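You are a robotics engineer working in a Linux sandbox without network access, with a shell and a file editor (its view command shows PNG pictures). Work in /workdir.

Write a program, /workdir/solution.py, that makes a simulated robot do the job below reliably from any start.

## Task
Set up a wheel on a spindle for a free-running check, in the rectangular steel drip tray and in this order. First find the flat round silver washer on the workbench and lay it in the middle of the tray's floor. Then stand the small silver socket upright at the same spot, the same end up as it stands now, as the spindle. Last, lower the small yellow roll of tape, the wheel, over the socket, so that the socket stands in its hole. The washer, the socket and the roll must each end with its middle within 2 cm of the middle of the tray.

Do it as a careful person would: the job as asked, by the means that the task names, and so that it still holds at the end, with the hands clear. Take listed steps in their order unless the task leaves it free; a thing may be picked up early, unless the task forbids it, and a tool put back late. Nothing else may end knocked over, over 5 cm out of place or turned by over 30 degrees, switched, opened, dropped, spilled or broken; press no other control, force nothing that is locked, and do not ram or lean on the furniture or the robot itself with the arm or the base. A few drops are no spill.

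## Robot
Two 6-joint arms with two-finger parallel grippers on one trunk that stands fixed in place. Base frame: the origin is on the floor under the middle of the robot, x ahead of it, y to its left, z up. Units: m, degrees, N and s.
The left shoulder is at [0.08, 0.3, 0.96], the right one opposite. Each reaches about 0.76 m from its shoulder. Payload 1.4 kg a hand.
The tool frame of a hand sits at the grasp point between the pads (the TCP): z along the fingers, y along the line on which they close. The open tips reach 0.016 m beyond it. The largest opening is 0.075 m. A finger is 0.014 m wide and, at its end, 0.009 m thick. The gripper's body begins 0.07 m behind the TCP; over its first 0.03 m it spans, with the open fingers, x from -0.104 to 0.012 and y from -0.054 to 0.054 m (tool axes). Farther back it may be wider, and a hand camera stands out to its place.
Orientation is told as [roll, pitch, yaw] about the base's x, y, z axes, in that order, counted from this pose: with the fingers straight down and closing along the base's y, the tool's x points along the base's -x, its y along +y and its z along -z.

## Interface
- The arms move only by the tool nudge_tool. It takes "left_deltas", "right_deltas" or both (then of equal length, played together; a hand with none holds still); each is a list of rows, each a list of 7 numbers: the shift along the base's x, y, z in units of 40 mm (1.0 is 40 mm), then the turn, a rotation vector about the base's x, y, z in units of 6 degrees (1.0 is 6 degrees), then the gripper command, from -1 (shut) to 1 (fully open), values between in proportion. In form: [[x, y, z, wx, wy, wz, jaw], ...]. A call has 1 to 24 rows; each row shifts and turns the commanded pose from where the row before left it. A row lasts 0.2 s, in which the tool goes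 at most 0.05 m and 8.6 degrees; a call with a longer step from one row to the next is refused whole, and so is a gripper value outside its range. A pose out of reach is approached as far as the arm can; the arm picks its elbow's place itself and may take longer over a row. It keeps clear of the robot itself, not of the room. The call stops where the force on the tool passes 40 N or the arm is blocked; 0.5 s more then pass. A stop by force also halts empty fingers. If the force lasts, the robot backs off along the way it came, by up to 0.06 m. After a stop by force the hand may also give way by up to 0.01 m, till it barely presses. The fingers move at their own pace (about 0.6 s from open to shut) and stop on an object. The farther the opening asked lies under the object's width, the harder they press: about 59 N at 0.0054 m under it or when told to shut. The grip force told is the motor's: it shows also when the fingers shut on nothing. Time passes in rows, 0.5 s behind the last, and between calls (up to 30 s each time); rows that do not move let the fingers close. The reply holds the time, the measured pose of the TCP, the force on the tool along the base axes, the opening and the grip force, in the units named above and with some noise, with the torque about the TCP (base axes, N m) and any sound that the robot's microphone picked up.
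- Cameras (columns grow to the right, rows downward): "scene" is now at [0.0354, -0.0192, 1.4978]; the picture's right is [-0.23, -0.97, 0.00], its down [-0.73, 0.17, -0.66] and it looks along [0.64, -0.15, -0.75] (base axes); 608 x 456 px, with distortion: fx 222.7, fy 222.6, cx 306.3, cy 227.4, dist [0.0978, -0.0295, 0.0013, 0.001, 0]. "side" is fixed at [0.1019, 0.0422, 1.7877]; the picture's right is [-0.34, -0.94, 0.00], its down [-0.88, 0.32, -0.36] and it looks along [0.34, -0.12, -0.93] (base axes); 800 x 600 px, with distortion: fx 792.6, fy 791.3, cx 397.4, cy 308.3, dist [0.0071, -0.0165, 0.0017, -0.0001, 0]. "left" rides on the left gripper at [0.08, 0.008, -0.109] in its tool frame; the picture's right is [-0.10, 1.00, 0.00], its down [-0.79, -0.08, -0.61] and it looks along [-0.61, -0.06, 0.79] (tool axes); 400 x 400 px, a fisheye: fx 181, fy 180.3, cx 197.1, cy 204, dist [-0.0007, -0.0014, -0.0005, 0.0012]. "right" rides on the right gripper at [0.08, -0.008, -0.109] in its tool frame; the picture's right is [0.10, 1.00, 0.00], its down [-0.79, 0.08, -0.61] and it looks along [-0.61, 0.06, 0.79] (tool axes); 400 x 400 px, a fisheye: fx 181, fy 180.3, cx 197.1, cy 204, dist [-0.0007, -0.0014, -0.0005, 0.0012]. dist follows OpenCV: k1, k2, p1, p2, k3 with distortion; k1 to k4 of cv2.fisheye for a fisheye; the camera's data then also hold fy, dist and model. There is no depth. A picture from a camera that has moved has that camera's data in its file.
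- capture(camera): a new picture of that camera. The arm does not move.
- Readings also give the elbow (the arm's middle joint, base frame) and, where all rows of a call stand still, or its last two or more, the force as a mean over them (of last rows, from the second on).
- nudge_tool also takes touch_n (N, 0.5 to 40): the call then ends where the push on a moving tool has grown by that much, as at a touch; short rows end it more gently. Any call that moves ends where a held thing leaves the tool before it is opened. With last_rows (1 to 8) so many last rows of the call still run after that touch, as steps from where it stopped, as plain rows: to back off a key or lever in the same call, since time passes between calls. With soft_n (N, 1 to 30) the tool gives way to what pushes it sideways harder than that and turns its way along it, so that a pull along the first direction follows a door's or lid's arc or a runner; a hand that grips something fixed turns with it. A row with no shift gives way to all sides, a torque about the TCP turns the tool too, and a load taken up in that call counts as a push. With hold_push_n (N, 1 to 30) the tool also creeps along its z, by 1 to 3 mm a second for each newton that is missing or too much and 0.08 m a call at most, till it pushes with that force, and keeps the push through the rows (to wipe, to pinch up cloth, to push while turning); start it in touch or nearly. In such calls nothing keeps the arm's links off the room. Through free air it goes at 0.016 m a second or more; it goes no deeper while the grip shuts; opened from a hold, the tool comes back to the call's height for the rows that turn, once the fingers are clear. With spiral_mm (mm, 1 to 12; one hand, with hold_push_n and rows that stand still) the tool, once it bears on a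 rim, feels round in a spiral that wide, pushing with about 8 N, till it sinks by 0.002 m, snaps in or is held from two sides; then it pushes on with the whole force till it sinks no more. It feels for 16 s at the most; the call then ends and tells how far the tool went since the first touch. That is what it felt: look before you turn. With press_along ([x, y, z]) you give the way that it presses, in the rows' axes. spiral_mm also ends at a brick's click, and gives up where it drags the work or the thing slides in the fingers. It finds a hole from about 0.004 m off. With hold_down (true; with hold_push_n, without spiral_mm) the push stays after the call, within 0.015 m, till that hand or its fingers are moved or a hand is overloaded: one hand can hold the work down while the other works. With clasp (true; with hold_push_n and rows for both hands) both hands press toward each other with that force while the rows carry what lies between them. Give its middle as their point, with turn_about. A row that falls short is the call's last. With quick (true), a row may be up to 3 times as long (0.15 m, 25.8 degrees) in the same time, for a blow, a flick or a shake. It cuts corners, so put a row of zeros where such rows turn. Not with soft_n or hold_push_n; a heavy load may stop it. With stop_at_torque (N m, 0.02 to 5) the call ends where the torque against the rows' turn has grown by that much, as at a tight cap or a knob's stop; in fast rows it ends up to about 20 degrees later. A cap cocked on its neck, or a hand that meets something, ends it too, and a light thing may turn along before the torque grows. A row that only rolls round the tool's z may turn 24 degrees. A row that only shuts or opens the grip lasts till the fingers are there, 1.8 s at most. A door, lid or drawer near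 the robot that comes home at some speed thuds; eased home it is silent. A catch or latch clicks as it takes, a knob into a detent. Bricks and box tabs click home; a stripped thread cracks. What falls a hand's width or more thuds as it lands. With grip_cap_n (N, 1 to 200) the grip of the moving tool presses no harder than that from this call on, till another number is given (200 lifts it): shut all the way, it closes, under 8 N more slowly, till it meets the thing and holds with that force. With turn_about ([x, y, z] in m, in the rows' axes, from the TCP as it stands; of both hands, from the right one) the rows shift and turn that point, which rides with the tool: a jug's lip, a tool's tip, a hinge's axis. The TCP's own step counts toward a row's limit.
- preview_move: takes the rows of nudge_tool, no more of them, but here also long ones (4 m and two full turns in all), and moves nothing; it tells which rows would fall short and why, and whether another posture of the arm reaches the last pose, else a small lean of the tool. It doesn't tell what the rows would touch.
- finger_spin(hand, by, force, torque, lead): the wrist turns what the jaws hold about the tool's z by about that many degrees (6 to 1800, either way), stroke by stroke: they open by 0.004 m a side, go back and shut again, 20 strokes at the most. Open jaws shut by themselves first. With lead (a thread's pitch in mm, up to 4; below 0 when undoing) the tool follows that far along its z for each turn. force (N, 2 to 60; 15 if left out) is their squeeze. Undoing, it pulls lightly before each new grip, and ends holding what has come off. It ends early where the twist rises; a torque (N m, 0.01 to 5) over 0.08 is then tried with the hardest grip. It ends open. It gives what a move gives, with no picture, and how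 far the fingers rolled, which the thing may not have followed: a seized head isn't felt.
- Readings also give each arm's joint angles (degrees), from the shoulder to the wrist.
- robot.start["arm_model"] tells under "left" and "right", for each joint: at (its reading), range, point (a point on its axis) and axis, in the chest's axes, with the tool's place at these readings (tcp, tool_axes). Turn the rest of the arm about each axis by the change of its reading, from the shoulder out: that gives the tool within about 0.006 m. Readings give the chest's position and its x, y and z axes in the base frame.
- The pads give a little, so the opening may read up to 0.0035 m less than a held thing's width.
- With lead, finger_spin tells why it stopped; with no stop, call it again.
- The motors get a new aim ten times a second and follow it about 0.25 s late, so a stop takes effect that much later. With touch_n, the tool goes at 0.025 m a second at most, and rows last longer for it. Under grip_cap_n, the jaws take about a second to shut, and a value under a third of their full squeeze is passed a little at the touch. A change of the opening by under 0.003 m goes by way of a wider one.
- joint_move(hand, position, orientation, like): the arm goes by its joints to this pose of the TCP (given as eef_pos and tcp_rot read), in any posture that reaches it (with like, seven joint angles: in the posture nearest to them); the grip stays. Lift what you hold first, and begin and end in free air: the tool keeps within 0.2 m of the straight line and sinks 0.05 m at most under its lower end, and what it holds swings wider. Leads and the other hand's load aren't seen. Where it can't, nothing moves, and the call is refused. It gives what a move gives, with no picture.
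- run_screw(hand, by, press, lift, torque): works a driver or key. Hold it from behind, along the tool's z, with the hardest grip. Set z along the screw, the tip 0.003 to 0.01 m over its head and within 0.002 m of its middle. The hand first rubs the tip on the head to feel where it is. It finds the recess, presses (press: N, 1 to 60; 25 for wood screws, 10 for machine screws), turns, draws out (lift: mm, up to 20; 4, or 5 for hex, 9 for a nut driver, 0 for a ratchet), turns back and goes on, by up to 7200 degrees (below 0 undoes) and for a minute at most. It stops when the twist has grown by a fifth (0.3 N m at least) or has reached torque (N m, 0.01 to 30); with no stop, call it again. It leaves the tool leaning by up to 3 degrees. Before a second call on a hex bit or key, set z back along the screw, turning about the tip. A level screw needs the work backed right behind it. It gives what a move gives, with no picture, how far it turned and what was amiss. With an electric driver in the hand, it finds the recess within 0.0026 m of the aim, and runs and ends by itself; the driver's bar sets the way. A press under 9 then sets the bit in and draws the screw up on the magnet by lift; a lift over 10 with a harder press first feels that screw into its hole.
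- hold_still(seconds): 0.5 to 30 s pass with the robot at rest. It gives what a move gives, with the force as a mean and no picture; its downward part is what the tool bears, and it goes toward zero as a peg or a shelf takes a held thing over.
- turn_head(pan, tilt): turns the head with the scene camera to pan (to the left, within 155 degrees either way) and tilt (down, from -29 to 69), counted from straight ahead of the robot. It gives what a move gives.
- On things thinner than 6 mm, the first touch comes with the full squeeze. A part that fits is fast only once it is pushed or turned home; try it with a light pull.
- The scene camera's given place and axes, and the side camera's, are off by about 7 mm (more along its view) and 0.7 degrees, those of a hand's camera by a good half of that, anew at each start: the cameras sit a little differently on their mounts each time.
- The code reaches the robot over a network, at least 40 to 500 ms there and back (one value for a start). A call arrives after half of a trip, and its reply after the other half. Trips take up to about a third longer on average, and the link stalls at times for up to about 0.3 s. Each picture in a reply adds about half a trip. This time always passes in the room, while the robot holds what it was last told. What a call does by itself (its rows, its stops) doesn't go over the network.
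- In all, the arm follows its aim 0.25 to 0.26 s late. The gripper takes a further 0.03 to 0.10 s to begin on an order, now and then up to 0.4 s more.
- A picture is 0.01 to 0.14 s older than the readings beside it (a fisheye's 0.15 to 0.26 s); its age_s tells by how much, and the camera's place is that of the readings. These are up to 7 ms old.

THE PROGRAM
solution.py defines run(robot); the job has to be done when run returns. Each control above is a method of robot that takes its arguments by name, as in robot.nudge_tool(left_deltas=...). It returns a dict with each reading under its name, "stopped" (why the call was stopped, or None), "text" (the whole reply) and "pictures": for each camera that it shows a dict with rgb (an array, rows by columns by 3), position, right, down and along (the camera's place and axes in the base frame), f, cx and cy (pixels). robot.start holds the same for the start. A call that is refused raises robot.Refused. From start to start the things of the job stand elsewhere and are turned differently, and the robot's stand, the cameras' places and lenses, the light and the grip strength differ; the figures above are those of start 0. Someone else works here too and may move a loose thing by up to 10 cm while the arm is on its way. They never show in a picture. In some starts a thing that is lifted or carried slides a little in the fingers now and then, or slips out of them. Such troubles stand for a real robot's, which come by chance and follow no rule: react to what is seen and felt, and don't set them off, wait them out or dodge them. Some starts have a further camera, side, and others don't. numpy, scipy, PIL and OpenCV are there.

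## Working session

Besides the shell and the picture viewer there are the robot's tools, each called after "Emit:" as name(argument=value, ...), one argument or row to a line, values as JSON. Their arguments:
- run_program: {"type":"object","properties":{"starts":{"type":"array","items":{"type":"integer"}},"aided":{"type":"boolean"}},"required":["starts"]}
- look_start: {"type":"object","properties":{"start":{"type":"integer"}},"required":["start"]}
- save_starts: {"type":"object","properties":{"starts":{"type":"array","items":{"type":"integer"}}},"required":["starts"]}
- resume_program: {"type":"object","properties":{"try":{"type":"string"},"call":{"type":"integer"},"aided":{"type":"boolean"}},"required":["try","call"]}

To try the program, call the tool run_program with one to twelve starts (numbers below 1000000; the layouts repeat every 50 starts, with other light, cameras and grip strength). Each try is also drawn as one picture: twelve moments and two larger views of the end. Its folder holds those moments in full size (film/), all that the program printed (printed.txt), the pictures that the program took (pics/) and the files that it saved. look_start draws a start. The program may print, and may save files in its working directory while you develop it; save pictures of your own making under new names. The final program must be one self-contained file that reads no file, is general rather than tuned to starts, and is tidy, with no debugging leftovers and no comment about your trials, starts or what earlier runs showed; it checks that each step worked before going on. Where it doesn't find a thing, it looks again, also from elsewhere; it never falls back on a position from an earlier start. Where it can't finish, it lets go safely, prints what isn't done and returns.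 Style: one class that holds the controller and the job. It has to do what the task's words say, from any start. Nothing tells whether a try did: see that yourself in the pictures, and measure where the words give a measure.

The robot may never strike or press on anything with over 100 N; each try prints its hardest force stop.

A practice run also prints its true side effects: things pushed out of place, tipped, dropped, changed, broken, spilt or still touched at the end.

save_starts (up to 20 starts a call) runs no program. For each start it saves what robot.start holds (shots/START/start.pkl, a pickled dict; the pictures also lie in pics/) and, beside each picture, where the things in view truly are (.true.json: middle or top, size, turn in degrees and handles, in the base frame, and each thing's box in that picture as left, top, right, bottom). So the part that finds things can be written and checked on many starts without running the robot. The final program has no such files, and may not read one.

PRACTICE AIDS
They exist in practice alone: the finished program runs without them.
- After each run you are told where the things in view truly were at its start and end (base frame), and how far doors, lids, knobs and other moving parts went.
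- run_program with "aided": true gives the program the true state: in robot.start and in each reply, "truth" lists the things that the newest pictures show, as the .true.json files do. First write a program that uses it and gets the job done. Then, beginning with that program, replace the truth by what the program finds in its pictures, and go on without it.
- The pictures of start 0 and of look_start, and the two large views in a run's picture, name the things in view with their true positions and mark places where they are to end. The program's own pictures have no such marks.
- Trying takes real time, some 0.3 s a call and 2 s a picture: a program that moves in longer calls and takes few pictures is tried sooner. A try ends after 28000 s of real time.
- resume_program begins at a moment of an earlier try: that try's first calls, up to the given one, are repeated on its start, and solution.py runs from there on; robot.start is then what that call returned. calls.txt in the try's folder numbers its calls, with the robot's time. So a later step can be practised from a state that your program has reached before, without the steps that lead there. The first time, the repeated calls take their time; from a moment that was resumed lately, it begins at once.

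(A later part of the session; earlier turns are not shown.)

```bash
cd /workdir && cat s_vis.py
```

```text
# ---------------------------------------------------------------- pictures

def make_view(picture):
    """A picture with its camera's pose, its grey and yellow channels and a mask of usable pixels."""
    rgb = picture["rgb"].astype(np.float32)
    warm = np.minimum(rgb[..., 0], rgb[..., 1])
    rows, cols = warm.shape
    usable = np.zeros((rows, cols), np.float32)
    if picture["model"] == "fisheye":
        cv2.circle(usable, (cols // 2, rows // 2 + 1), cols // 2 - 7, 1, -1)
    else:
        usable[2:-2, 2:-2] = 1
    return dict(picture, position=np.array(picture["position"], float), usable=usable,
                axes=np.array([picture[key] for key in ("right", "down", "along")]),
                grey=cv2.cvtColor(rgb, cv2.COLOR_RGB2GRAY), yellow=255 * (warm - rgb[..., 2]) / (warm + 30))


def project(view, points):
    """Pixel positions of points."""
    q = (points - view["position"]) @ view["axes"].T
    x, y, z, k = q[..., 0], q[..., 1], q[..., 2], view["dist"]
    if view["model"] == "fisheye":
        r = np.hypot(x, y) + 1e-9
        t = np.arctan2(r, z)
        s = t * t
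        gain = t * (1 + s * (k[0] + s * (k[1] + s * (k[2] + s * k[3])))) / r
        u, v = x * gain, y * gain
    else:
        z = np.maximum(z, 1e-3)
        x, y = x / z, y / z
        s = np.minimum(x * x + y * y, 3.0)
        gain = 1 + s * (k[0] + s * (k[1] + s * k[4]))
        u = x * gain + 2 * k[2] * x * y + k[3] * (s + 2 * x * x)
        v = y * gain + 2 * k[3] * x * y + k[2] * (s + 2 * y * y)
    return np.stack([view["f"] * u + view["cx"], view["fy"] * v + view["cy"]], -1)


def sample(image, pixels):
    """Bilinear samples of an image at a two-dimensional array of pixels; zero outside it."""
    return cv2.remap(image, pixels.astype(np.float32), None, cv2.INTER_LINEAR)


def silhouette(view, corners):
    """The pixels that a convex body covers."""
    edges = np.linspace(corners[:, None], corners[None], 6).reshape(-1, 3)
    mask = np.zeros(view["grey"].shape, np.float32)
    return cv2.fillConvexPoly(mask, cv2.convexHull(np.round(project(view, edges)).astype(np.int32)), 1)


def hide(view, bodies):
    """The same view without the pixels that these convex bodies cover."""
    return dict(view, usable=np.prod([view["usable"]] + [1 - silhouette(view, body) for body in bodies], 0))


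def hand_bodies(tcp, axes, opening):
    fingers = [[(x, side * (opening / 2 + y), z) for x, y, z in hull] for side in (-1, 1) for hull in FINGER_HULLS]
    return [np.array(hull) @ axes.T + tcp for hull in fingers + [BODY_HULL]]


def part_body(name, middle, up, margin):
    part = PARTS[name]
    ends = np.vstack([ring(part.radius + margin, side * (part.height + margin) / 2, 16) for side in (-1, 1)])
    return ends @ frame(up, np.cross(up, [1, 1, 1])).T + middle


def tray_body(tray, margin=0.005):
    return grid([-1, 1], [-1, 1], [0, 1]) * [*(TRAY_HALF + margin), TRAY_HEIGHT] @ tray.rotation.T + tray.centre


# ---------------------------------------------------------------- outlines and their fit

UPRIGHT, LEANING, LYING = UP[None], unit(ring(0.22, 1, 6)), ring(1, 0, 12, 0, 180)


def curve(points, along, out, sign=0, weight=1.0):
    """Edge samples: `sign` says whether the picture mostly gets brighter (1) or darker (-1) toward `out`."""
    n = len(points)
    return dict(points=points, along=np.broadcast_to(along, (n, 3)), out=np.broadcast_to(out, (n, 3)),
                sign=np.full(n, sign), weight=np.full(n, weight))


def joined(curves):
    return {key: np.concatenate([c[key] for c in curves]) for key in curves[0]}


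def arc(radius, height, count, first=0, last=360, weight=1.0):
    out = ring(1, 0, count, first, last)
    return curve(radius * out + height * UP, np.cross(UP, out), out, 0, weight)


def tray_outline(eye, spacing=0.01):
    """The rim, and the foot of each inner wall that an eye (in the tray's frame) sees."""
    curves = []
    for out in ring(1, 0, 4, -45, 315):
        along = np.cross(UP, out)
        reach, span = abs(out[:2]) @ TRAY_HALF, abs(along[:2]) @ TRAY_HALF - TRAY_CORNER
        line = np.linspace(-span, span, int(2 * span / spacing) + 1)[:, None] * along
        inset, inward = (0.0015, -1) if eye @ out < reach else (0, 1)
        curves.append(curve(line + (reach - inset) * out + TRAY_HEIGHT * UP, along, -inward * out, 1))
        foot = line + (reach - 0.004) * out + 0.008 * UP
        at_rim = foot + (eye - foot) * (TRAY_HEIGHT - 0.008) / max(eye[2] - 0.008, 1e-3)
        seen = (np.abs(at_rim[:, :2]) < TRAY_HALF - 0.01).all(1)
        curves.append(curve(foot[seen], along, out + UP, -1, 0.15))
    return joined(curves)


def part_outline(name, eye):
    """The edges of a hollow cylinder that an eye (in the part's frame) sees."""
    part = PARTS[name]
    toward = np.degrees(bearing(eye))
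    half = np.degrees(np.arccos(min(part.radius / np.hypot(*eye[:2]), 1)))
    face_open = min(abs(unit(eye)[2]) / 0.4, 1)
    curves = []
    for end in (-part.height / 2, part.height / 2):
        face_seen = eye[2] / end > 1
        curves.append(arc(part.radius, end, 14, toward - half, toward + half, 0.35 * face_open if face_seen else 1.0))
        if face_seen:
            curves += [arc(part.radius, end, 14, toward + half, toward + 360 - half), arc(part.bore, end, 18, weight=face_open)]
    count = round(3 * part.height / part.radius)
    heights = ((np.arange(count)[:, None] + 0.5) / count - 0.5) * part.height * UP
    return joined(curves + [curve(part.radius * out + heights, UP, out) for out in ring(1, 0, 2, toward - 2 * half, toward + 2 * half)])


def finger_outline(opening):
    """The silhouette of both fingertips as the hand's camera sees it, in the tool frame."""
    curves = []
    for side in (-1, 1):
        for ends, out, count, weight in zip(FINGER_EDGES, ([0, -side, 0], [0, side, 0], UP), (14, 14, 2), (1.0, 1.0, 3.0)):
            a, b = (np.array([x, side * (opening / 2 + y), z]) for x, y, z in ends)
            curves.append(curve(np.linspace(a, b, count), unit(b - a), np.array(out, float), 1, weight))
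    return joined(curves)


def edge_field(view, blur, channel="grey", faint=3.0):
    """Edge direction per pixel as a doubled-angle vector, of length near 1 on a clear edge."""
    image = cv2.GaussianBlur(view[channel], (0, 0), 0.7)
    gx, gy = (cv2.Sobel(image, cv2.CV_32F, i, 1 - i, scale=0.125) for i in (1, 0))
    field = np.dstack([gx * gx - gy * gy, 2 * gx * gy]) * (view["usable"] / (gx * gx + gy * gy + faint ** 2))[..., None]
    return cv2.GaussianBlur(field, (0, 0), blur)


def short_edges(field):
    """The same field without the edges that run on for longer than a part is wide."""
    soft = cv2.GaussianBlur(field, (0, 0), 1.0)
    angle = np.arctan2(soft[..., 1], soft[..., 0]) / 2
    along, pixels = np.dstack([-np.sin(angle), np.cos(angle)]), np.dstack(np.indices(angle.shape)[::-1])
    runs = [np.mean([dot(sample(soft, pixels + way * far * along), unit(soft)) > 0.2 for far in (12, 20, 28, 36)], 0) for way in (1, -1)]
    return field * np.clip(2.5 - 2.5 * np.maximum(*runs), 0, 1).astype(np.float32)[..., None]


def outline_scores(view, field, outline, centres, rotations):
    """How well an outline lies on the picture's edges, for each of many poses."""
    scores = []
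    for i in range(0, len(centres), 4000):
        turned = np.swapaxes(rotations[i:i + 4000], 1, 2)
        points = outline["points"] @ turned + centres[i:i + 4000, None]
        pixels = project(view, points)
        t = unit(project(view, points + 1e-3 * outline["along"] @ turned) - pixels)
        f = sample(field, pixels)
        agree = f[..., 0] * (t[..., 1] ** 2 - t[..., 0] ** 2) - f[..., 1] * 2 * t[..., 0] * t[..., 1]
        scores.append(agree @ outline["weight"] / outline["weight"].sum())
    return np.concatenate(scores)


def match_edges(view, channel, outline, centre, rotation, reach):
    """For each outline sample the best edge within `reach` pixels: its pixel, normal, strength and visibility."""
    points = outline["points"] @ rotation.T + centre
    pixels = project(view, points)
    along = unit(project(view, points + 1e-3 * outline["along"] @ rotation.T) - pixels)
    normal = along[:, ::-1] * [1, -1]
    outward = project(view, points + 1e-3 * outline["out"] @ rotation.T) - pixels
    normal *= np.where(dot(normal, outward) < 0, -1, 1)[:, None]
    steps = np.arange(-reach - 1, reach + 1.01, 0.25)
    line = pixels[:, None] + steps[:, None] * normal[:, None]
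    profile = sum(sample(view[channel], line + k * along[:, None]) for k in (-1, 0, 1)) / 3
    slope, steps = (profile[:, 6:] - profile[:, :-6]) / 1.5, steps[3:-3]
    sign = outline["sign"][:, None]
    slope = np.where(sign * slope < 0, 0.3, 1.0) * np.abs(slope)
    mid = slope[:, 1:-1]
    peaks = np.where((mid >= slope[:, :-2]) & (mid > slope[:, 2:]), np.maximum(mid, 0), 0)
    best = (np.sqrt(peaks) * np.exp(-0.5 * (steps[1:-1] / reach) ** 2)).argmax(1)
    rows = np.arange(len(best))
    before, peak, after = (slope[rows, best + k] for k in (0, 1, 2))
    offset = steps[best + 1] + 0.125 * np.clip((after - before) / (2 * peak - before - after + 1e-6), -1, 1)
    seen = sample(view["usable"], line).min(1) > 0.5
    return pixels + offset[:, None] * normal, normal, peaks[rows, best] * seen, seen


def fit_pose(view, outline_for, centre, rotation, spread, reaches, channel="grey", start=np.zeros(6), pivot=None, faint=4.0):
    """Refine a rigid pose on the picture's edges. `spread` is the prior's deviation in shift (3) and turn (3)."""
    pivot = centre if pivot is None else pivot
    prior = np.diag(np.asarray(spread, float) ** -2.0)
    change = np.array(start, float)

    def posed(x):
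        return pivot + turn(x[3:]) @ (centre - pivot) + x[:3], turn(x[3:]) @ rotation

    def misses(x):
        c, r = posed(x)
        return dot(project(view, outline["points"] @ r.T + c) - found, normal)

    for reach in reaches:
        at, turned = posed(change)
        outline = outline_for((view["position"] - at) @ turned)
        found, normal, strength, seen = match_edges(view, channel, outline, at, turned, reach)
        trust = outline["weight"] * strength ** 2 / (strength ** 2 + faint ** 2)
        miss = misses(change)
        jacobian = np.stack([(misses(change + 1e-5 * e) - miss) / 1e-5 for e in np.eye(6)], 1)
        step = np.zeros(6)
        for _ in range(4):
            w = trust / (1 + ((miss + jacobian @ step) / (0.35 * reach)) ** 2) ** 2
            step = -np.linalg.solve(jacobian.T @ (w[:, None] * jacobian) + prior, jacobian.T @ (w * miss) + prior @ change)
        change = change + step
    hits = trust @ np.exp(-0.5 * (misses(change) / 0.6) ** 2)
    visible = outline["weight"] @ seen
    at, turned = posed(change)
    return SimpleNamespace(centre=at, rotation=turned, change=change, merit=hits - 0.5 * change @ prior @ change,
                           support=hits / max(visible, 1e-6), shown=visible / outline["weight"].sum())


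def best_apart(scores, places, count, apart):
    """Indices of the best scores, no two of whose places lie nearer than `apart`."""
    scores, chosen = scores.copy(), []
    while len(chosen) < count and len(scores) and scores.max() > -1:
        chosen.append(scores.argmax())
        scores[np.linalg.norm(places - places[chosen[-1]], axis=1) < apart] = -1
    return chosen


def search_tray(view):
    """The best fit of the tray anywhere on the bench."""
    poses = grid(np.arange(0.3, 0.76, 0.012), np.arange(-0.45, 0.45, 0.012), np.radians(np.arange(0, 180, 6)))
    centres = np.c_[poses[:, :2], np.full(len(poses), BENCH_Z)]
    outline = tray_outline(UP, 0.025)
    rim = {key: value[outline["weight"] == 1] for key, value in outline.items()}
    scores = outline_scores(view, edge_field(view, 1.8, faint=8), rim, centres, yaw_matrix(poses[:, 2]))
    spread = [0.02, 0.02, 0.008, 0.012, 0.012, 0.1]
    starts = [(centres[i], yaw_matrix(poses[i, 2])) for i in best_apart(scores, poses * [1, 1, 0.15], 8, 0.02)]
    for reaches in ((4, 3, 2, 2, 1.5, 1.5), (3, 2, 1.5, 1.5)):
        best = max((fit_pose(view, tray_outline, *start, spread, reaches) for start in starts), key=lambda fit: fit.merit)
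        near = best.centre * [1, 1, 0] + grid([-0.005, 0, 0.005], [-0.005, 0, 0.005], [BENCH_Z])
        starts = [(centre, yaw_matrix(bearing(best.rotation[:, 0]))) for centre in near]
    return best


def track_tray(view, tray, tcp, spread):
    """The tray's pose in the view of a hand whose own pose is off by about `spread`."""
    draws = np.random.default_rng(0).normal(size=(6000, 6)) * spread
    turns = turn(draws[:, 3:])
    outline = tray_outline((view["position"] - tray.centre) @ tray.rotation, 0.02)
    scores = outline_scores(view, edge_field(view, 2.5, faint=8), outline,
                            tcp + turns @ (tray.centre - tcp) + draws[:, :3], turns @ tray.rotation)
    starts = [np.zeros(6), *draws[np.argsort(-scores)[:8]]]
    fits = [fit_pose(view, tray_outline, tray.centre, tray.rotation, spread, (8, 6, 4, 3, 2, 2, 1.5), start=start, pivot=tcp)
            for start in starts]
    return max(fits, key=lambda fit: fit.merit)


def fit_fingers(view, opening):
    """Where the fingers appear, against where they should, in a view given in the tool frame."""
    outline = finger_outline(opening)
    ray = unit(PINCH - view["position"])
    across = np.arange(-0.012, 0.0121, 0.001)
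    shifts = grid(across, across, np.arange(-0.006, 0.0061, 0.003)) @ np.array([[0, 1, 0], np.cross(ray, [0, 1, 0]), ray])
    points, shade = outline["points"] + shifts[:, None], np.log(view["grey"] + 10)
    outside, inside = (sample(shade, project(view, points + gap * outline["out"])) for gap in (0.002, -0.002))
    best = shifts[(np.minimum(outside - inside, 0.6) @ outline["weight"]).argmax()]
    return fit_pose(view, lambda eye: outline, np.zeros(3), np.eye(3), [0.004] * 3 + [1e-5] * 3, (3, 2, 1.5, 1.5),
                    start=[*best, 0, 0, 0], faint=10)


def surroundings(view, name, fit):
    """Weights that average over the pixels just around a fitted part."""
    near, far = (silhouette(view, part_body(name, fit.centre, fit.rotation[:, 2], margin)) for margin in (0.005, 0.016))
    around = (far > near) * view["usable"]
    return around / (around.sum() + 1)


def fit_part(view, name, middles, ups):
    """The best fit of a part's outline, begun from the most promising of these middles and directions.

    A fit counts for less where the picture is full of edges, since almost any outline finds some there.
    """
    if name == "tape":
        channel, reaches, field = "yellow", (3, 2, 1.5, 1.5), edge_field(view, 1.5, "yellow")
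    else:
        channel, reaches, field = "grey", (1.5, 1.5, 1, 1), short_edges(edge_field(view, 0.6))
    eyes = view["position"] - middles
    scores = np.array([outline_scores(view, field, part_outline(name, np.array([0.15, 0, eyes.mean(0) @ up])), middles,
                                      frame(up, eyes)) for up in ups])
    busy = np.linalg.norm(edge_field(view, 0.6, channel, faint=8), axis=2)
    fits, spread = [], [0.006] * 3 + [0.02, 0.02, 0.15 if is_lying(ups[0]) else 0.02]
    for i in best_apart(scores.max(0), middles, 5, 0.004):
        fit = fit_pose(view, lambda eye: part_outline(name, eye), middles[i], frame(ups[scores[:, i].argmax()], eyes[i]),
                       spread, reaches, channel, faint=3)
        fit.quality = ((scores[:, i].max() / max(fit.shown, 0.7) + fit.support * min(fit.shown / 0.6, 1)) / 2
                       - 0.6 * (busy * surroundings(view, name, fit)).sum())
        fits.append(fit)
    return max(fits, key=lambda fit: fit.quality)


def likeliest_fit(fits):
    """The best of some fits, of which the earlier are likelier."""
    best = None
    for fit in fits:
        if best is None or fit.quality > best.quality + 0.03:
            best = fit
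        if best.quality > 0.5:
            break
    return best


def on_ray(view, fit, planes):
    """The point on the line of sight to a fit that best suits its apparent size and these (normal, point, doubt) planes."""
    ray = fit.centre - view["position"]
    planes = [(unit(ray), fit.centre, 0.15 * ray @ ray), *planes]
    slopes = np.array([normal @ ray / doubt for normal, _, doubt in planes])
    misses = np.array([normal @ (point - fit.centre) / doubt for normal, point, doubt in planes])
    return fit.centre + ray * (slopes @ misses) / (slopes @ slopes)


def socket_top(view, fit):
    """A vector toward a lying socket's top, the end farther from the groove of its waist. The longer it is, the surer."""
    axis, toward = fit.rotation[:, 2], unit(view["position"] - fit.centre)
    axes = frame(axis, toward)
    roughness = []
    for way in (1, -1):
        skin = np.array([ring(PARTS["socket"].radius, way * z, 15, -65, 65) for z in np.linspace(*SOCKET_WAIST, 9)])
        roughness.append(np.abs(np.diff(sample(view["grey"], project(view, skin @ axes.T + fit.centre)), axis=0)).mean())
    return axis * (1 - (axis @ toward) ** 2) * (roughness[0] - roughness[1]) / (sum(roughness) + 1e-6)


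# ---------------------------------------------------------------- the bench from afar

def shade_pattern(name):
    """Points on and around a part that faces along x, and how light each looks from the head."""
    part = PARTS[name]
    r, h = part.radius, part.height
    if name == "socket":
        side = np.vstack([ring(r, z, 2, -50, 50) for z in (0.005, 0.01, 0.015, 0.02)])
        zones = [(ring(0.003, h, 6), -1), (side, -0.45)]
    else:
        zones = [(ring((r + part.bore) / 2, h, 14), 1), (ring(part.bore / 4, h, 4), -0.1)]
    for gap in (0.002, 0.005) if name == "washer" else (0.006, 0.012):
        zones += [(ring(r + gap, 0, 5, -90, 90), -0.2 * (gap < 0.003)), (ring(r + gap, h, 5, 90, 270), 0), (ring(r + gap, h / 2, 2), 0)]
    return np.vstack([points for points, _ in zones]), np.concatenate([np.full(len(points), shade) for points, shade in zones])


def shade_scores(view, name, places):
    """The correlation of the picture with the light and dark of a part that stands on each of these places."""
    points, shades = shade_pattern(name)
    channel, noise = ("yellow", 15) if name == "tape" else ("grey", 2)
    image, scores = cv2.GaussianBlur(view[channel], (0, 0), 0.4), []
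    for some in np.array_split(places, len(places) // 8000 + 1):
        seen = sample(image, project(view, points @ np.swapaxes(frame(UP, view["position"] - some), 1, 2) + some[:, None]))
        seen -= seen.mean(1, keepdims=True)
        scores.append(seen @ unit(shades - shades.mean()) / np.sqrt(dot(seen, seen) + len(shades) * noise ** 2))
    return np.concatenate(scores)


def map_pixels(view):
    return project(view, grid(MAP_X, MAP_Y, [BENCH_Z]).reshape(len(MAP_X), len(MAP_Y), 3))


def wide_patches(cells, anchor):
    """Those of the cells that form wide patches which reach the anchor."""
    cells = cv2.morphologyEx(cells.astype(np.uint8), cv2.MORPH_OPEN, cv2.getStructuringElement(cv2.MORPH_ELLIPSE, (7, 7)))
    count, patches = cv2.connectedComponents(cells, connectivity=4)
    return np.isin(patches, [k for k in range(1, count) if (patches[anchor] == k).any() and (patches == k).sum() > 600])


def bare_bench(view, tray):
    """The map cells that show bare bench: smooth, of the colour that prevails and joined to the tray."""
    pixels = map_pixels(view)
    shade = np.log(cv2.medianBlur(view["rgb"], 3).astype(np.float32) + 20)
    contrast = cv2.morphologyEx(shade, cv2.MORPH_GRADIENT, np.ones((3, 3))).max(2)
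    behind_tray = sample(silhouette(view, tray_body(tray)), pixels)
    beside_tray = cv2.dilate(behind_tray, np.ones((1, 21))) > 0
    smooth = wide_patches((sample(contrast, pixels) < 0.08) & (behind_tray == 0) & (sample(view["usable"], pixels) > 0), beside_tray)
    x, y = np.meshgrid(MAP_X, MAP_Y, indexing="ij")
    terms, colours, plain = np.dstack([x ** 0, x, y, y * y]), sample(shade, pixels), smooth
    for tolerance in (0.4, 0.25, 0.15, 0.12):
        plain = smooth & (np.abs(colours - terms @ np.linalg.lstsq(terms[plain], colours[plain], rcond=None)[0]).max(2) < tolerance)
    return wide_patches(plain, beside_tray)


def clutter(view, bench):
    """The map cells behind the bench's front edge that show something other than bare bench."""
    known = bench | (sample(view["usable"], map_pixels(view)) < 1)
    cells = ((np.cumsum(known, 0) > 0) & ~known).astype(np.uint8)
    return cv2.morphologyEx(cells, cv2.MORPH_OPEN, np.ones((8, 8))) > 0


def distance_to(cells):
    return CELL * cv2.distanceTransform((~cells).astype(np.uint8), cv2.DIST_L2, 5)
```

```bash
cd /workdir && sed -n 1,340p s_job.py
```

```text
# ---------------------------------------------------------------- the controller and the job

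class WheelJob:
    """Works in rounds, each of which picks or puts one part. A setback ends its round with a RuntimeError."""

    ROUNDS = 60
    RELAY_COST = 7.0

    def __init__(self, robot):
        self.robot = robot
        self.readings = robot.start
        self.arms = {hand: self.new_arm(hand) for hand in SHOULDERS}
        self.tray = self.bench = self.room = self.held = None
        self.parts, self.last_seen = {}, {}
        self.ruled_out = {name: [] for name in PARTS}
        self.tried_axes = []
        self.survey_due = True
        self.surveys = 0

    def new_arm(self, hand):
        """What is known of an arm: its camera's mount, the errors of its readings and the play left in its joints."""
        tcp, axes = self.reading(hand)
        view = make_view(self.robot.start["pictures"][hand])
        return SimpleNamespace(lens=(view["position"] - tcp) @ axes, lens_axes=view["axes"] @ axes, lens_support=0.0,
                               bias=np.zeros(3), twist=np.eye(3), corrections=[], slack=np.zeros(6),
                               opening=FULL_OPENING, parked=False)

    def forget_corrections(self, hand):
        arm = self.arms[hand]
        arm.bias, arm.twist, arm.corrections = np.zeros(3), np.eye(3), []

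    # ---- moving

    def reading(self, hand):
        turned = Rotation.from_euler("xyz", self.readings[f"{hand}_tcp_rot"], degrees=True)
        return np.array(self.readings[f"{hand}_eef_pos"]), turned.as_matrix() @ FINGERS_DOWN

    def pose(self, hand):
        tcp, axes = self.reading(hand)
        return tcp + self.arms[hand].bias, axes @ self.arms[hand].twist

    def width(self, hand):
        return self.readings[f"{hand}_grip_width"]

    def play(self, hand, rows, **options):
        """Run rows of shift and turn."""
        arm = self.arms[hand]
        arm.parked = False
        jaw = 2 * arm.opening / FULL_OPENING - 1
        deltas = [[*(row[:3] / 0.04).tolist(), *(np.degrees(row[3:]) / 6).tolist(), jaw] for row in rows]
        for first in range(0, len(deltas), 24):
            self.readings = self.robot.nudge_tool(**{f"{hand}_deltas": deltas[first:first + 24]}, **options)
            if self.readings["stopped"]:
                arm.slack = np.zeros(6)
                if not self.held or self.holding():
                    self.forget_corrections(hand)
                raise RuntimeError(f"the {hand} arm {self.readings['stopped']}")

    def set_opening(self, hand, opening, squeeze=200):
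        self.arms[hand].opening = opening
        self.play(hand, [np.zeros(6)], grip_cap_n=squeeze)

    def within_reach(self, hand, target, axes):
        """The pose, drawn toward the shoulder and leant forward as far as the arm's length and the wrist's bend require."""
        arm, outward = self.arms[hand], unit((target - SHOULDERS[hand]) * [1, 1, 0])
        for _ in range(6):
            angles, stretch = arm_joints(hand, target - arm.bias, axes @ arm.twist.T)
            target = target - max(stretch - LONGEST_STRETCH, 0) * outward
            axes = turn(0.5 * max(angles[3] - JOINT_LIMITS[0], 0) * np.cross(outward, UP)) @ axes
        return target, axes

    def step(self, hand, target, axes):
        """One straight move. Its first row takes up the joints' friction, so that the others take effect in full."""
        arm, (tcp, now) = self.arms[hand], self.reading(hand)
        target, axes = self.within_reach(hand, target, axes)
        change = np.r_[target - arm.bias - tcp, rotvec_of(axes @ arm.twist.T @ now.T)]
        trials = np.vstack([np.zeros(6), change, 1e-4 * np.eye(6)])
        angles = arm_joints(hand, tcp + trials[:, :3], turn(trials[:, 3:]) @ now)[0]
        wanted, jacobian = angles[1] - angles[0], (angles[2:] - angles[0]).T / 1e-4
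        take_up = np.tanh(np.abs(wanted) / 0.003) * (np.sign(wanted) * JOINT_FRICTION - arm.slack)
        lead = np.linalg.lstsq(jacobian, take_up, rcond=1e-3)[0].clip(-0.025, 0.025)
        count = int(max(np.linalg.norm(change[:3]) / 0.03, np.linalg.norm(change[3:]) / 0.12)) + 1
        self.play(hand, [lead, *[change / count] * count, np.zeros(6)])
        made = arm_joints(hand, *self.reading(hand))[0] - angles[0]
        arm.slack = np.clip(arm.slack + take_up + wanted - made, -JOINT_FRICTION, JOINT_FRICTION)

    def move(self, hand, target, axes, within=0.002):
        """Move through free air, and correct until the pose is reached."""
        target, axes = self.within_reach(hand, target, axes)
        pressed = 0.0
        for _ in range(5):
            tcp, now = self.pose(hand)
            if np.linalg.norm((target - tcp) * [1, 1, 0.4]) < within and np.linalg.norm(rotvec_of(axes @ now.T)) < 6 * within:
                return
            self.step(hand, target, axes)
            shortfall = np.linalg.norm(target - self.pose(hand)[0])
            pressed = pressed + shortfall if shortfall > np.linalg.norm(target - tcp) / 2 else 0.0
            if pressed > 0.022:
                self.forget_corrections(hand)
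                raise RuntimeError(f"the {hand} hand did not get where it was sent")

    def sink(self, hand, target, axes, beyond):
        """Go down in short steps, to `beyond` under the target at most. Returns whether something holds the hand up."""
        press, pressed = np.r_[-UP - creep(axes), 0, 0, 0], 0.0
        while True:
            height = self.pose(hand)[0][2] - target[2]
            if pressed > (0.007 if height < 0.004 else 0.011):
                self.play(hand, [(0.003 - pressed) * press])
                return True
            if height + beyond < 0.001:
                return False
            stride = min(np.clip(height / 2, 0.003, 0.009), max(height + beyond, 0.002))
            if pressed:
                self.play(hand, [stride * press, np.zeros(6)])
            else:
                self.step(hand, target + (height - stride) * UP, axes)
            shortfall = stride - (height - (self.pose(hand)[0][2] - target[2]))
            pressed = pressed + shortfall if shortfall > stride / 2 else 0.0

    def lift(self, hand, height):
        tcp, axes = self.pose(hand)
        self.step(hand, tcp + height * UP, axes)

    def rise(self, hand):
        """Go straight up until the fingers, and what they hold, are well over the tray's rim."""
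        height = BENCH_Z + HOVER + 0.023 - self.pose(hand)[0][2]
        if height > 0.012:
            self.lift(hand, height)

    def park(self, hand):
        """Swing an arm out to the side, clear of the work and of the head's view."""
        if not self.arms[hand].parked:
            self.rise(hand)
            heading = np.sign(SHOULDERS[hand][1]) * 0.95
            self.step(hand, SHOULDERS[hand] + yaw_matrix(heading) @ [0.33, 0, 0.03], tool_axes(heading, 0.35))
            self.arms[hand].parked = True

    def travel(self, hand, target, axes):
        """Go to a pose high over the work, with the correction that was found in the likest posture."""
        for other in SHOULDERS:
            if other != hand:
                self.park(other)
        self.rise(hand)
        arm, joints = self.arms[hand], arm_joints(hand, target, axes)[0]
        if arm.corrections:
            _, arm.bias, arm.twist = min(arm.corrections, key=lambda correction: swing(correction[0], joints))
        if np.linalg.norm(rotvec_of(axes @ self.pose(hand)[1].T)) > 2:  # the wrist cannot turn by way of the back
            self.step(hand, target, tool_axes(bearing(target - SHOULDERS[hand]), 0.35))
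        self.move(hand, target, axes, 0.005)

    # ---- the lie of the land

    def wall_distance(self, points):
        """Level distance to the tray's wall, negative inside."""
        over = np.abs((points - self.tray.centre) @ self.tray.rotation)[..., :2] - TRAY_HALF
        return np.linalg.norm(np.maximum(over, 0), axis=-1) + np.minimum(over.max(-1), 0)

    def on_ground(self, points):
        return points * [1, 1, 0] + (BENCH_Z + TRAY_FLOOR * (self.wall_distance(points) < 0))[..., None] * UP

    def resting(self, name, points, up):
        """Where a part's middle is when it rests at these points."""
        height = np.full(np.shape(points)[:-1], half_height(name, up))
        if name == "socket" and "washer" in self.parts:
            height += PARTS["washer"].height * (level_distance(points, self.parts["washer"].middle) < PARTS["washer"].radius)
        return self.on_ground(points) + height[..., None] * UP

    def possible(self, name, points):
        """Those of the points where a part may yet be found."""
        walls = self.wall_distance(points)
        on_bench = map_value(distance_to(self.bench), points) < PARTS[name].radius + 0.025
        points = points[(np.abs(walls) > 0.006) & (on_bench | (walls < 0.08))]
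        for other, part in self.parts.items():
            if other != name and self.wall_distance(part.middle) > 0:
                points = points[level_distance(points, part.middle) > PARTS[other].radius + 0.006]
        for point in self.ruled_out[name]:
            points = points[level_distance(points, point) > 0.02]
        return points

    def goal(self, name):
        """Where a part belongs: on the last part stacked in the tray, a little toward the tray's middle."""
        below = [self.parts[other].middle for other in earlier_parts(name) if self.in_place(other)]
        away = (below[-1] - self.tray.centre) * [1, 1, 0] if below else np.zeros(3)
        return self.resting(name, self.tray.centre + away - unit(away) * min(np.linalg.norm(away) / 3, 0.003), UP)

    def in_place(self, name):
        part = self.parts.get(name)
        if part is None or not part.sure or is_lying(part.up):
            return False
        goal = self.goal(name)
        return (level_distance(part.middle, goal) < PARTS[name].leeway and level_distance(part.middle, self.tray.centre) < 0.018
                and part.middle[2] < goal[2] + 0.008)

    # ---- looking with the head

    def survey(self):
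        """Find the tray, the bare bench and the missing parts with the scene camera, each time from another head pose."""
        for hand in SHOULDERS:
            self.forget_corrections(hand)
            self.park(hand)
        pan, tilt = HEAD_POSES[self.surveys % len(HEAD_POSES)]
        self.surveys += 1
        self.robot.turn_head(pan=pan, tilt=tilt)
        view = make_view(self.robot.capture(camera="scene")["pictures"]["scene"])
        fit = search_tray(view)
        if fit.support < 0.7:
            raise RuntimeError("the tray is not to be seen")
        rotation = yaw_matrix(bearing(fit.rotation[:, 0]))
        righted = rotation @ fit.rotation.T
        centre = view["position"] + righted @ (fit.centre - view["position"])
        lift = (BENCH_Z - centre[2]) * UP
        view = dict(view, position=view["position"] + lift, axes=view["axes"] @ righted.T)
        self.move_tray(centre + lift, rotation)
        self.bench = bare_bench(view, self.tray)
        for name in reversed(PARTS):
            if name not in self.parts and not (self.held and self.held.name == name):
                self.guess(name, self.likeliest_place(view, name))
        bodies = [tray_body(self.tray, 0.015)] + [part_body(name, p.middle, p.up, 0.015) for name, p in self.parts.items()]
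        self.room = distance_to(clutter(hide(view, bodies), self.bench))
        self.survey_due = False

    def move_tray(self, centre, rotation):
        """Take over the tray's new pose, for the parts in it too."""
        if self.tray:
            if rotation[:, 0] @ self.tray.rotation[:, 0] < 0:
                rotation = rotation * [-1, -1, 1]
            for part in self.parts.values():
                if self.wall_distance(part.middle) < 0:
                    part.middle = centre + rotation @ self.tray.rotation.T @ (part.middle - self.tray.centre)
        self.tray = SimpleNamespace(centre=centre, rotation=rotation)

    def guess(self, name, point):
        if point is not None:
            self.parts[name] = SimpleNamespace(middle=self.resting(name, point, UP), up=UP, sure=False,
                                               sighted=None, top_hints=np.zeros(3))

    def rule_out(self, name):
        self.ruled_out[name].append(self.parts.pop(name).middle)
        self.tried_axes = []

    def likeliest_place(self, view, name):
        """The place on the bare bench or in the tray that looks most like the part, or None."""
        places = grid(np.arange(0.28, 0.86, 0.003), np.arange(-0.65, 0.65, 0.003), [BENCH_Z])
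        places = self.on_ground(self.possible(name, places))
        scores = shade_scores(view, name, places)
        best = best_apart(scores, places, 8, 0.03)
        bare = [map_value(self.bench, places[i] + ring(PARTS[name].radius + 0.035, 0, 16)).mean() for i in best]
        merits = scores[best] + 0.3 * np.maximum(bare, 0.5 * (self.wall_distance(places[best]) < 0.08))
        if name in self.last_seen:
            merits -= 0.5 * level_distance(places[best], self.last_seen[name])
        return places[best[merits.argmax()]] if merits.max() > 0.8 else None

    def unsearched_place(self, name):
        """Of the places where no hand has looked for a part yet, the nearest to where it was last seen, or None."""
        places = self.tray.centre + grid(np.arange(-0.25, 0.26, 0.05), np.arange(-0.6, 0.61, 0.05), [0])
        reach = np.min([level_distance(places, shoulder) for shoulder in SHOULDERS.values()], 0)
        walls = self.wall_distance(places)
        places = places[(reach < 0.6) & ((walls < -0.07) | (walls > 0.04) & map_value(self.bench, places))]
        for point in self.ruled_out[name]:
            places = places[level_distance(places, point) > 0.11]
        return min(places, key=lambda place: level_distance(place, self.last_seen.get(name, self.tray.centre)), default=None)

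    # ---- looking with a hand

    def hand_view(self, hand, view):
        """The picture as taken from the hand's corrected pose, without the hand itself."""
        arm, (tcp, axes) = self.arms[hand], self.pose(hand)
        view = dict(view, position=tcp + axes @ arm.lens, axes=arm.lens_axes @ axes.T)
        return hide(view, hand_bodies(tcp, axes, self.width(hand)))

    def look(self, hand, touching=False):
        """Take a picture with a hand. The fingers in it place the camera; the tray, and a touch of the ground, place the hand."""
        arm = self.arms[hand]
        picture = make_view(self.robot.capture(camera=hand)["pictures"][hand])
        if arm.lens_support < 0.75 and not self.held:
            fit = fit_fingers(dict(picture, position=arm.lens, axes=arm.lens_axes), self.width(hand))
            if fit.support > max(arm.lens_support, 0.45):
                arm.lens, arm.lens_support = arm.lens - fit.centre, fit.support
        tray_seen = self.correct_by_tray(hand, hide(self.hand_view(hand, picture), self.held_bodies()))
        if touching:
            self.correct_by_touch(hand)
        height_doubt = 0.0004 if touching else 0.001 if tray_seen else 0.007
        return dict(self.hand_view(hand, picture), hand=hand, tray_seen=tray_seen, doubt=height_doubt)

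    def correct_by_tray(self, hand, view):
        """Returns whether the view shows the tray. A fit that lies far too low has taken the floor for the rim."""
        arm, (tcp, axes) = self.arms[hand], self.pose(hand)
        if view["position"][2] < BENCH_Z + TRAY_HEIGHT + 0.025:
            return False
        joints = arm_joints(hand, *self.reading(hand))[0]
        swung = swing(arm.corrections[-1][0], joints) if arm.corrections else np.inf
        spread = np.minimum(np.array([0.002] * 3 + [0.008] * 3) * (1 + 5 * swung), [0.012, 0.012, 0.008] + [0.06] * 3)
        fit = track_tray(view, self.tray, tcp, spread)
        if fit.support < 0.65 or fit.shown < 0.3 or fit.change[2] < -0.02:
            return False
        righted = self.tray.rotation @ fit.rotation.T
        arm.bias = arm.bias + self.tray.centre + righted @ (tcp - fit.centre) - tcp
        arm.twist = self.reading(hand)[1].T @ righted @ axes
        arm.corrections.append((joints, arm.bias, arm.twist))
        return True

    def correct_by_touch(self, hand):
        tcp, axes = self.pose(hand)
        height = (FINGER_END @ axes[2]).min() + tcp[2] - self.on_ground(tcp)[2]
        if abs(height) > 0.012:
            self.survey_due = True
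            raise RuntimeError(f"the {hand} hand met something on its way down")
        self.arms[hand].bias = self.arms[hand].bias - height * UP

    def level(self, hand):
        """Learn how the hand truly lies from a look at the whole tray."""
        toward = self.tray.centre - SHOULDERS[hand]
        heading, reach = bearing(toward), min(np.hypot(*toward[:2]) - 0.03, 0.48)
        for swivel in (0, 0.4, -0.4):
            self.travel(hand, SHOULDERS[hand] + yaw_matrix(heading) @ [reach, 0, 0.01], tool_axes(heading + swivel, 0.42))
            if self.look(hand)["tray_seen"]:
                return
        self.survey_due = True
        raise RuntimeError("the tray is not where it was")

    def wall_hides(self, view, name, middle):
        line = np.linspace(view["position"], middle - PARTS[name].height / 4 * UP, 80)
        return ((np.abs(self.wall_distance(line)) < 0.005) & (line[:, 2] < BENCH_Z + TRAY_HEIGHT)).any()

    def without_others(self, view, name):
        """The view without what is held, what stands before the part, and a silver part that might be mistaken for it."""
        eye, middle = view["position"], self.parts[name].middle
        bodies = self.held_bodies()
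        for other, part in self.parts.items():
            in_front = level_distance(part.middle, eye) < level_distance(middle, eye) - 0.02
            if in_front or {name, other} == {"washer", "socket"} and not self.in_place("socket"):
                bodies.append(part_body(other, part.middle, part.up, 0.003))
        return hide(view, bodies)

    def find(self, view, name, points, attitudes):
        """The best fit of a part that rests at one of these points. The first attitude is the likeliest."""
        scales = np.array([1.0] if view["tray_seen"] else [0.84, 0.92, 1, 1.08, 1.16])[:, None, None]
```

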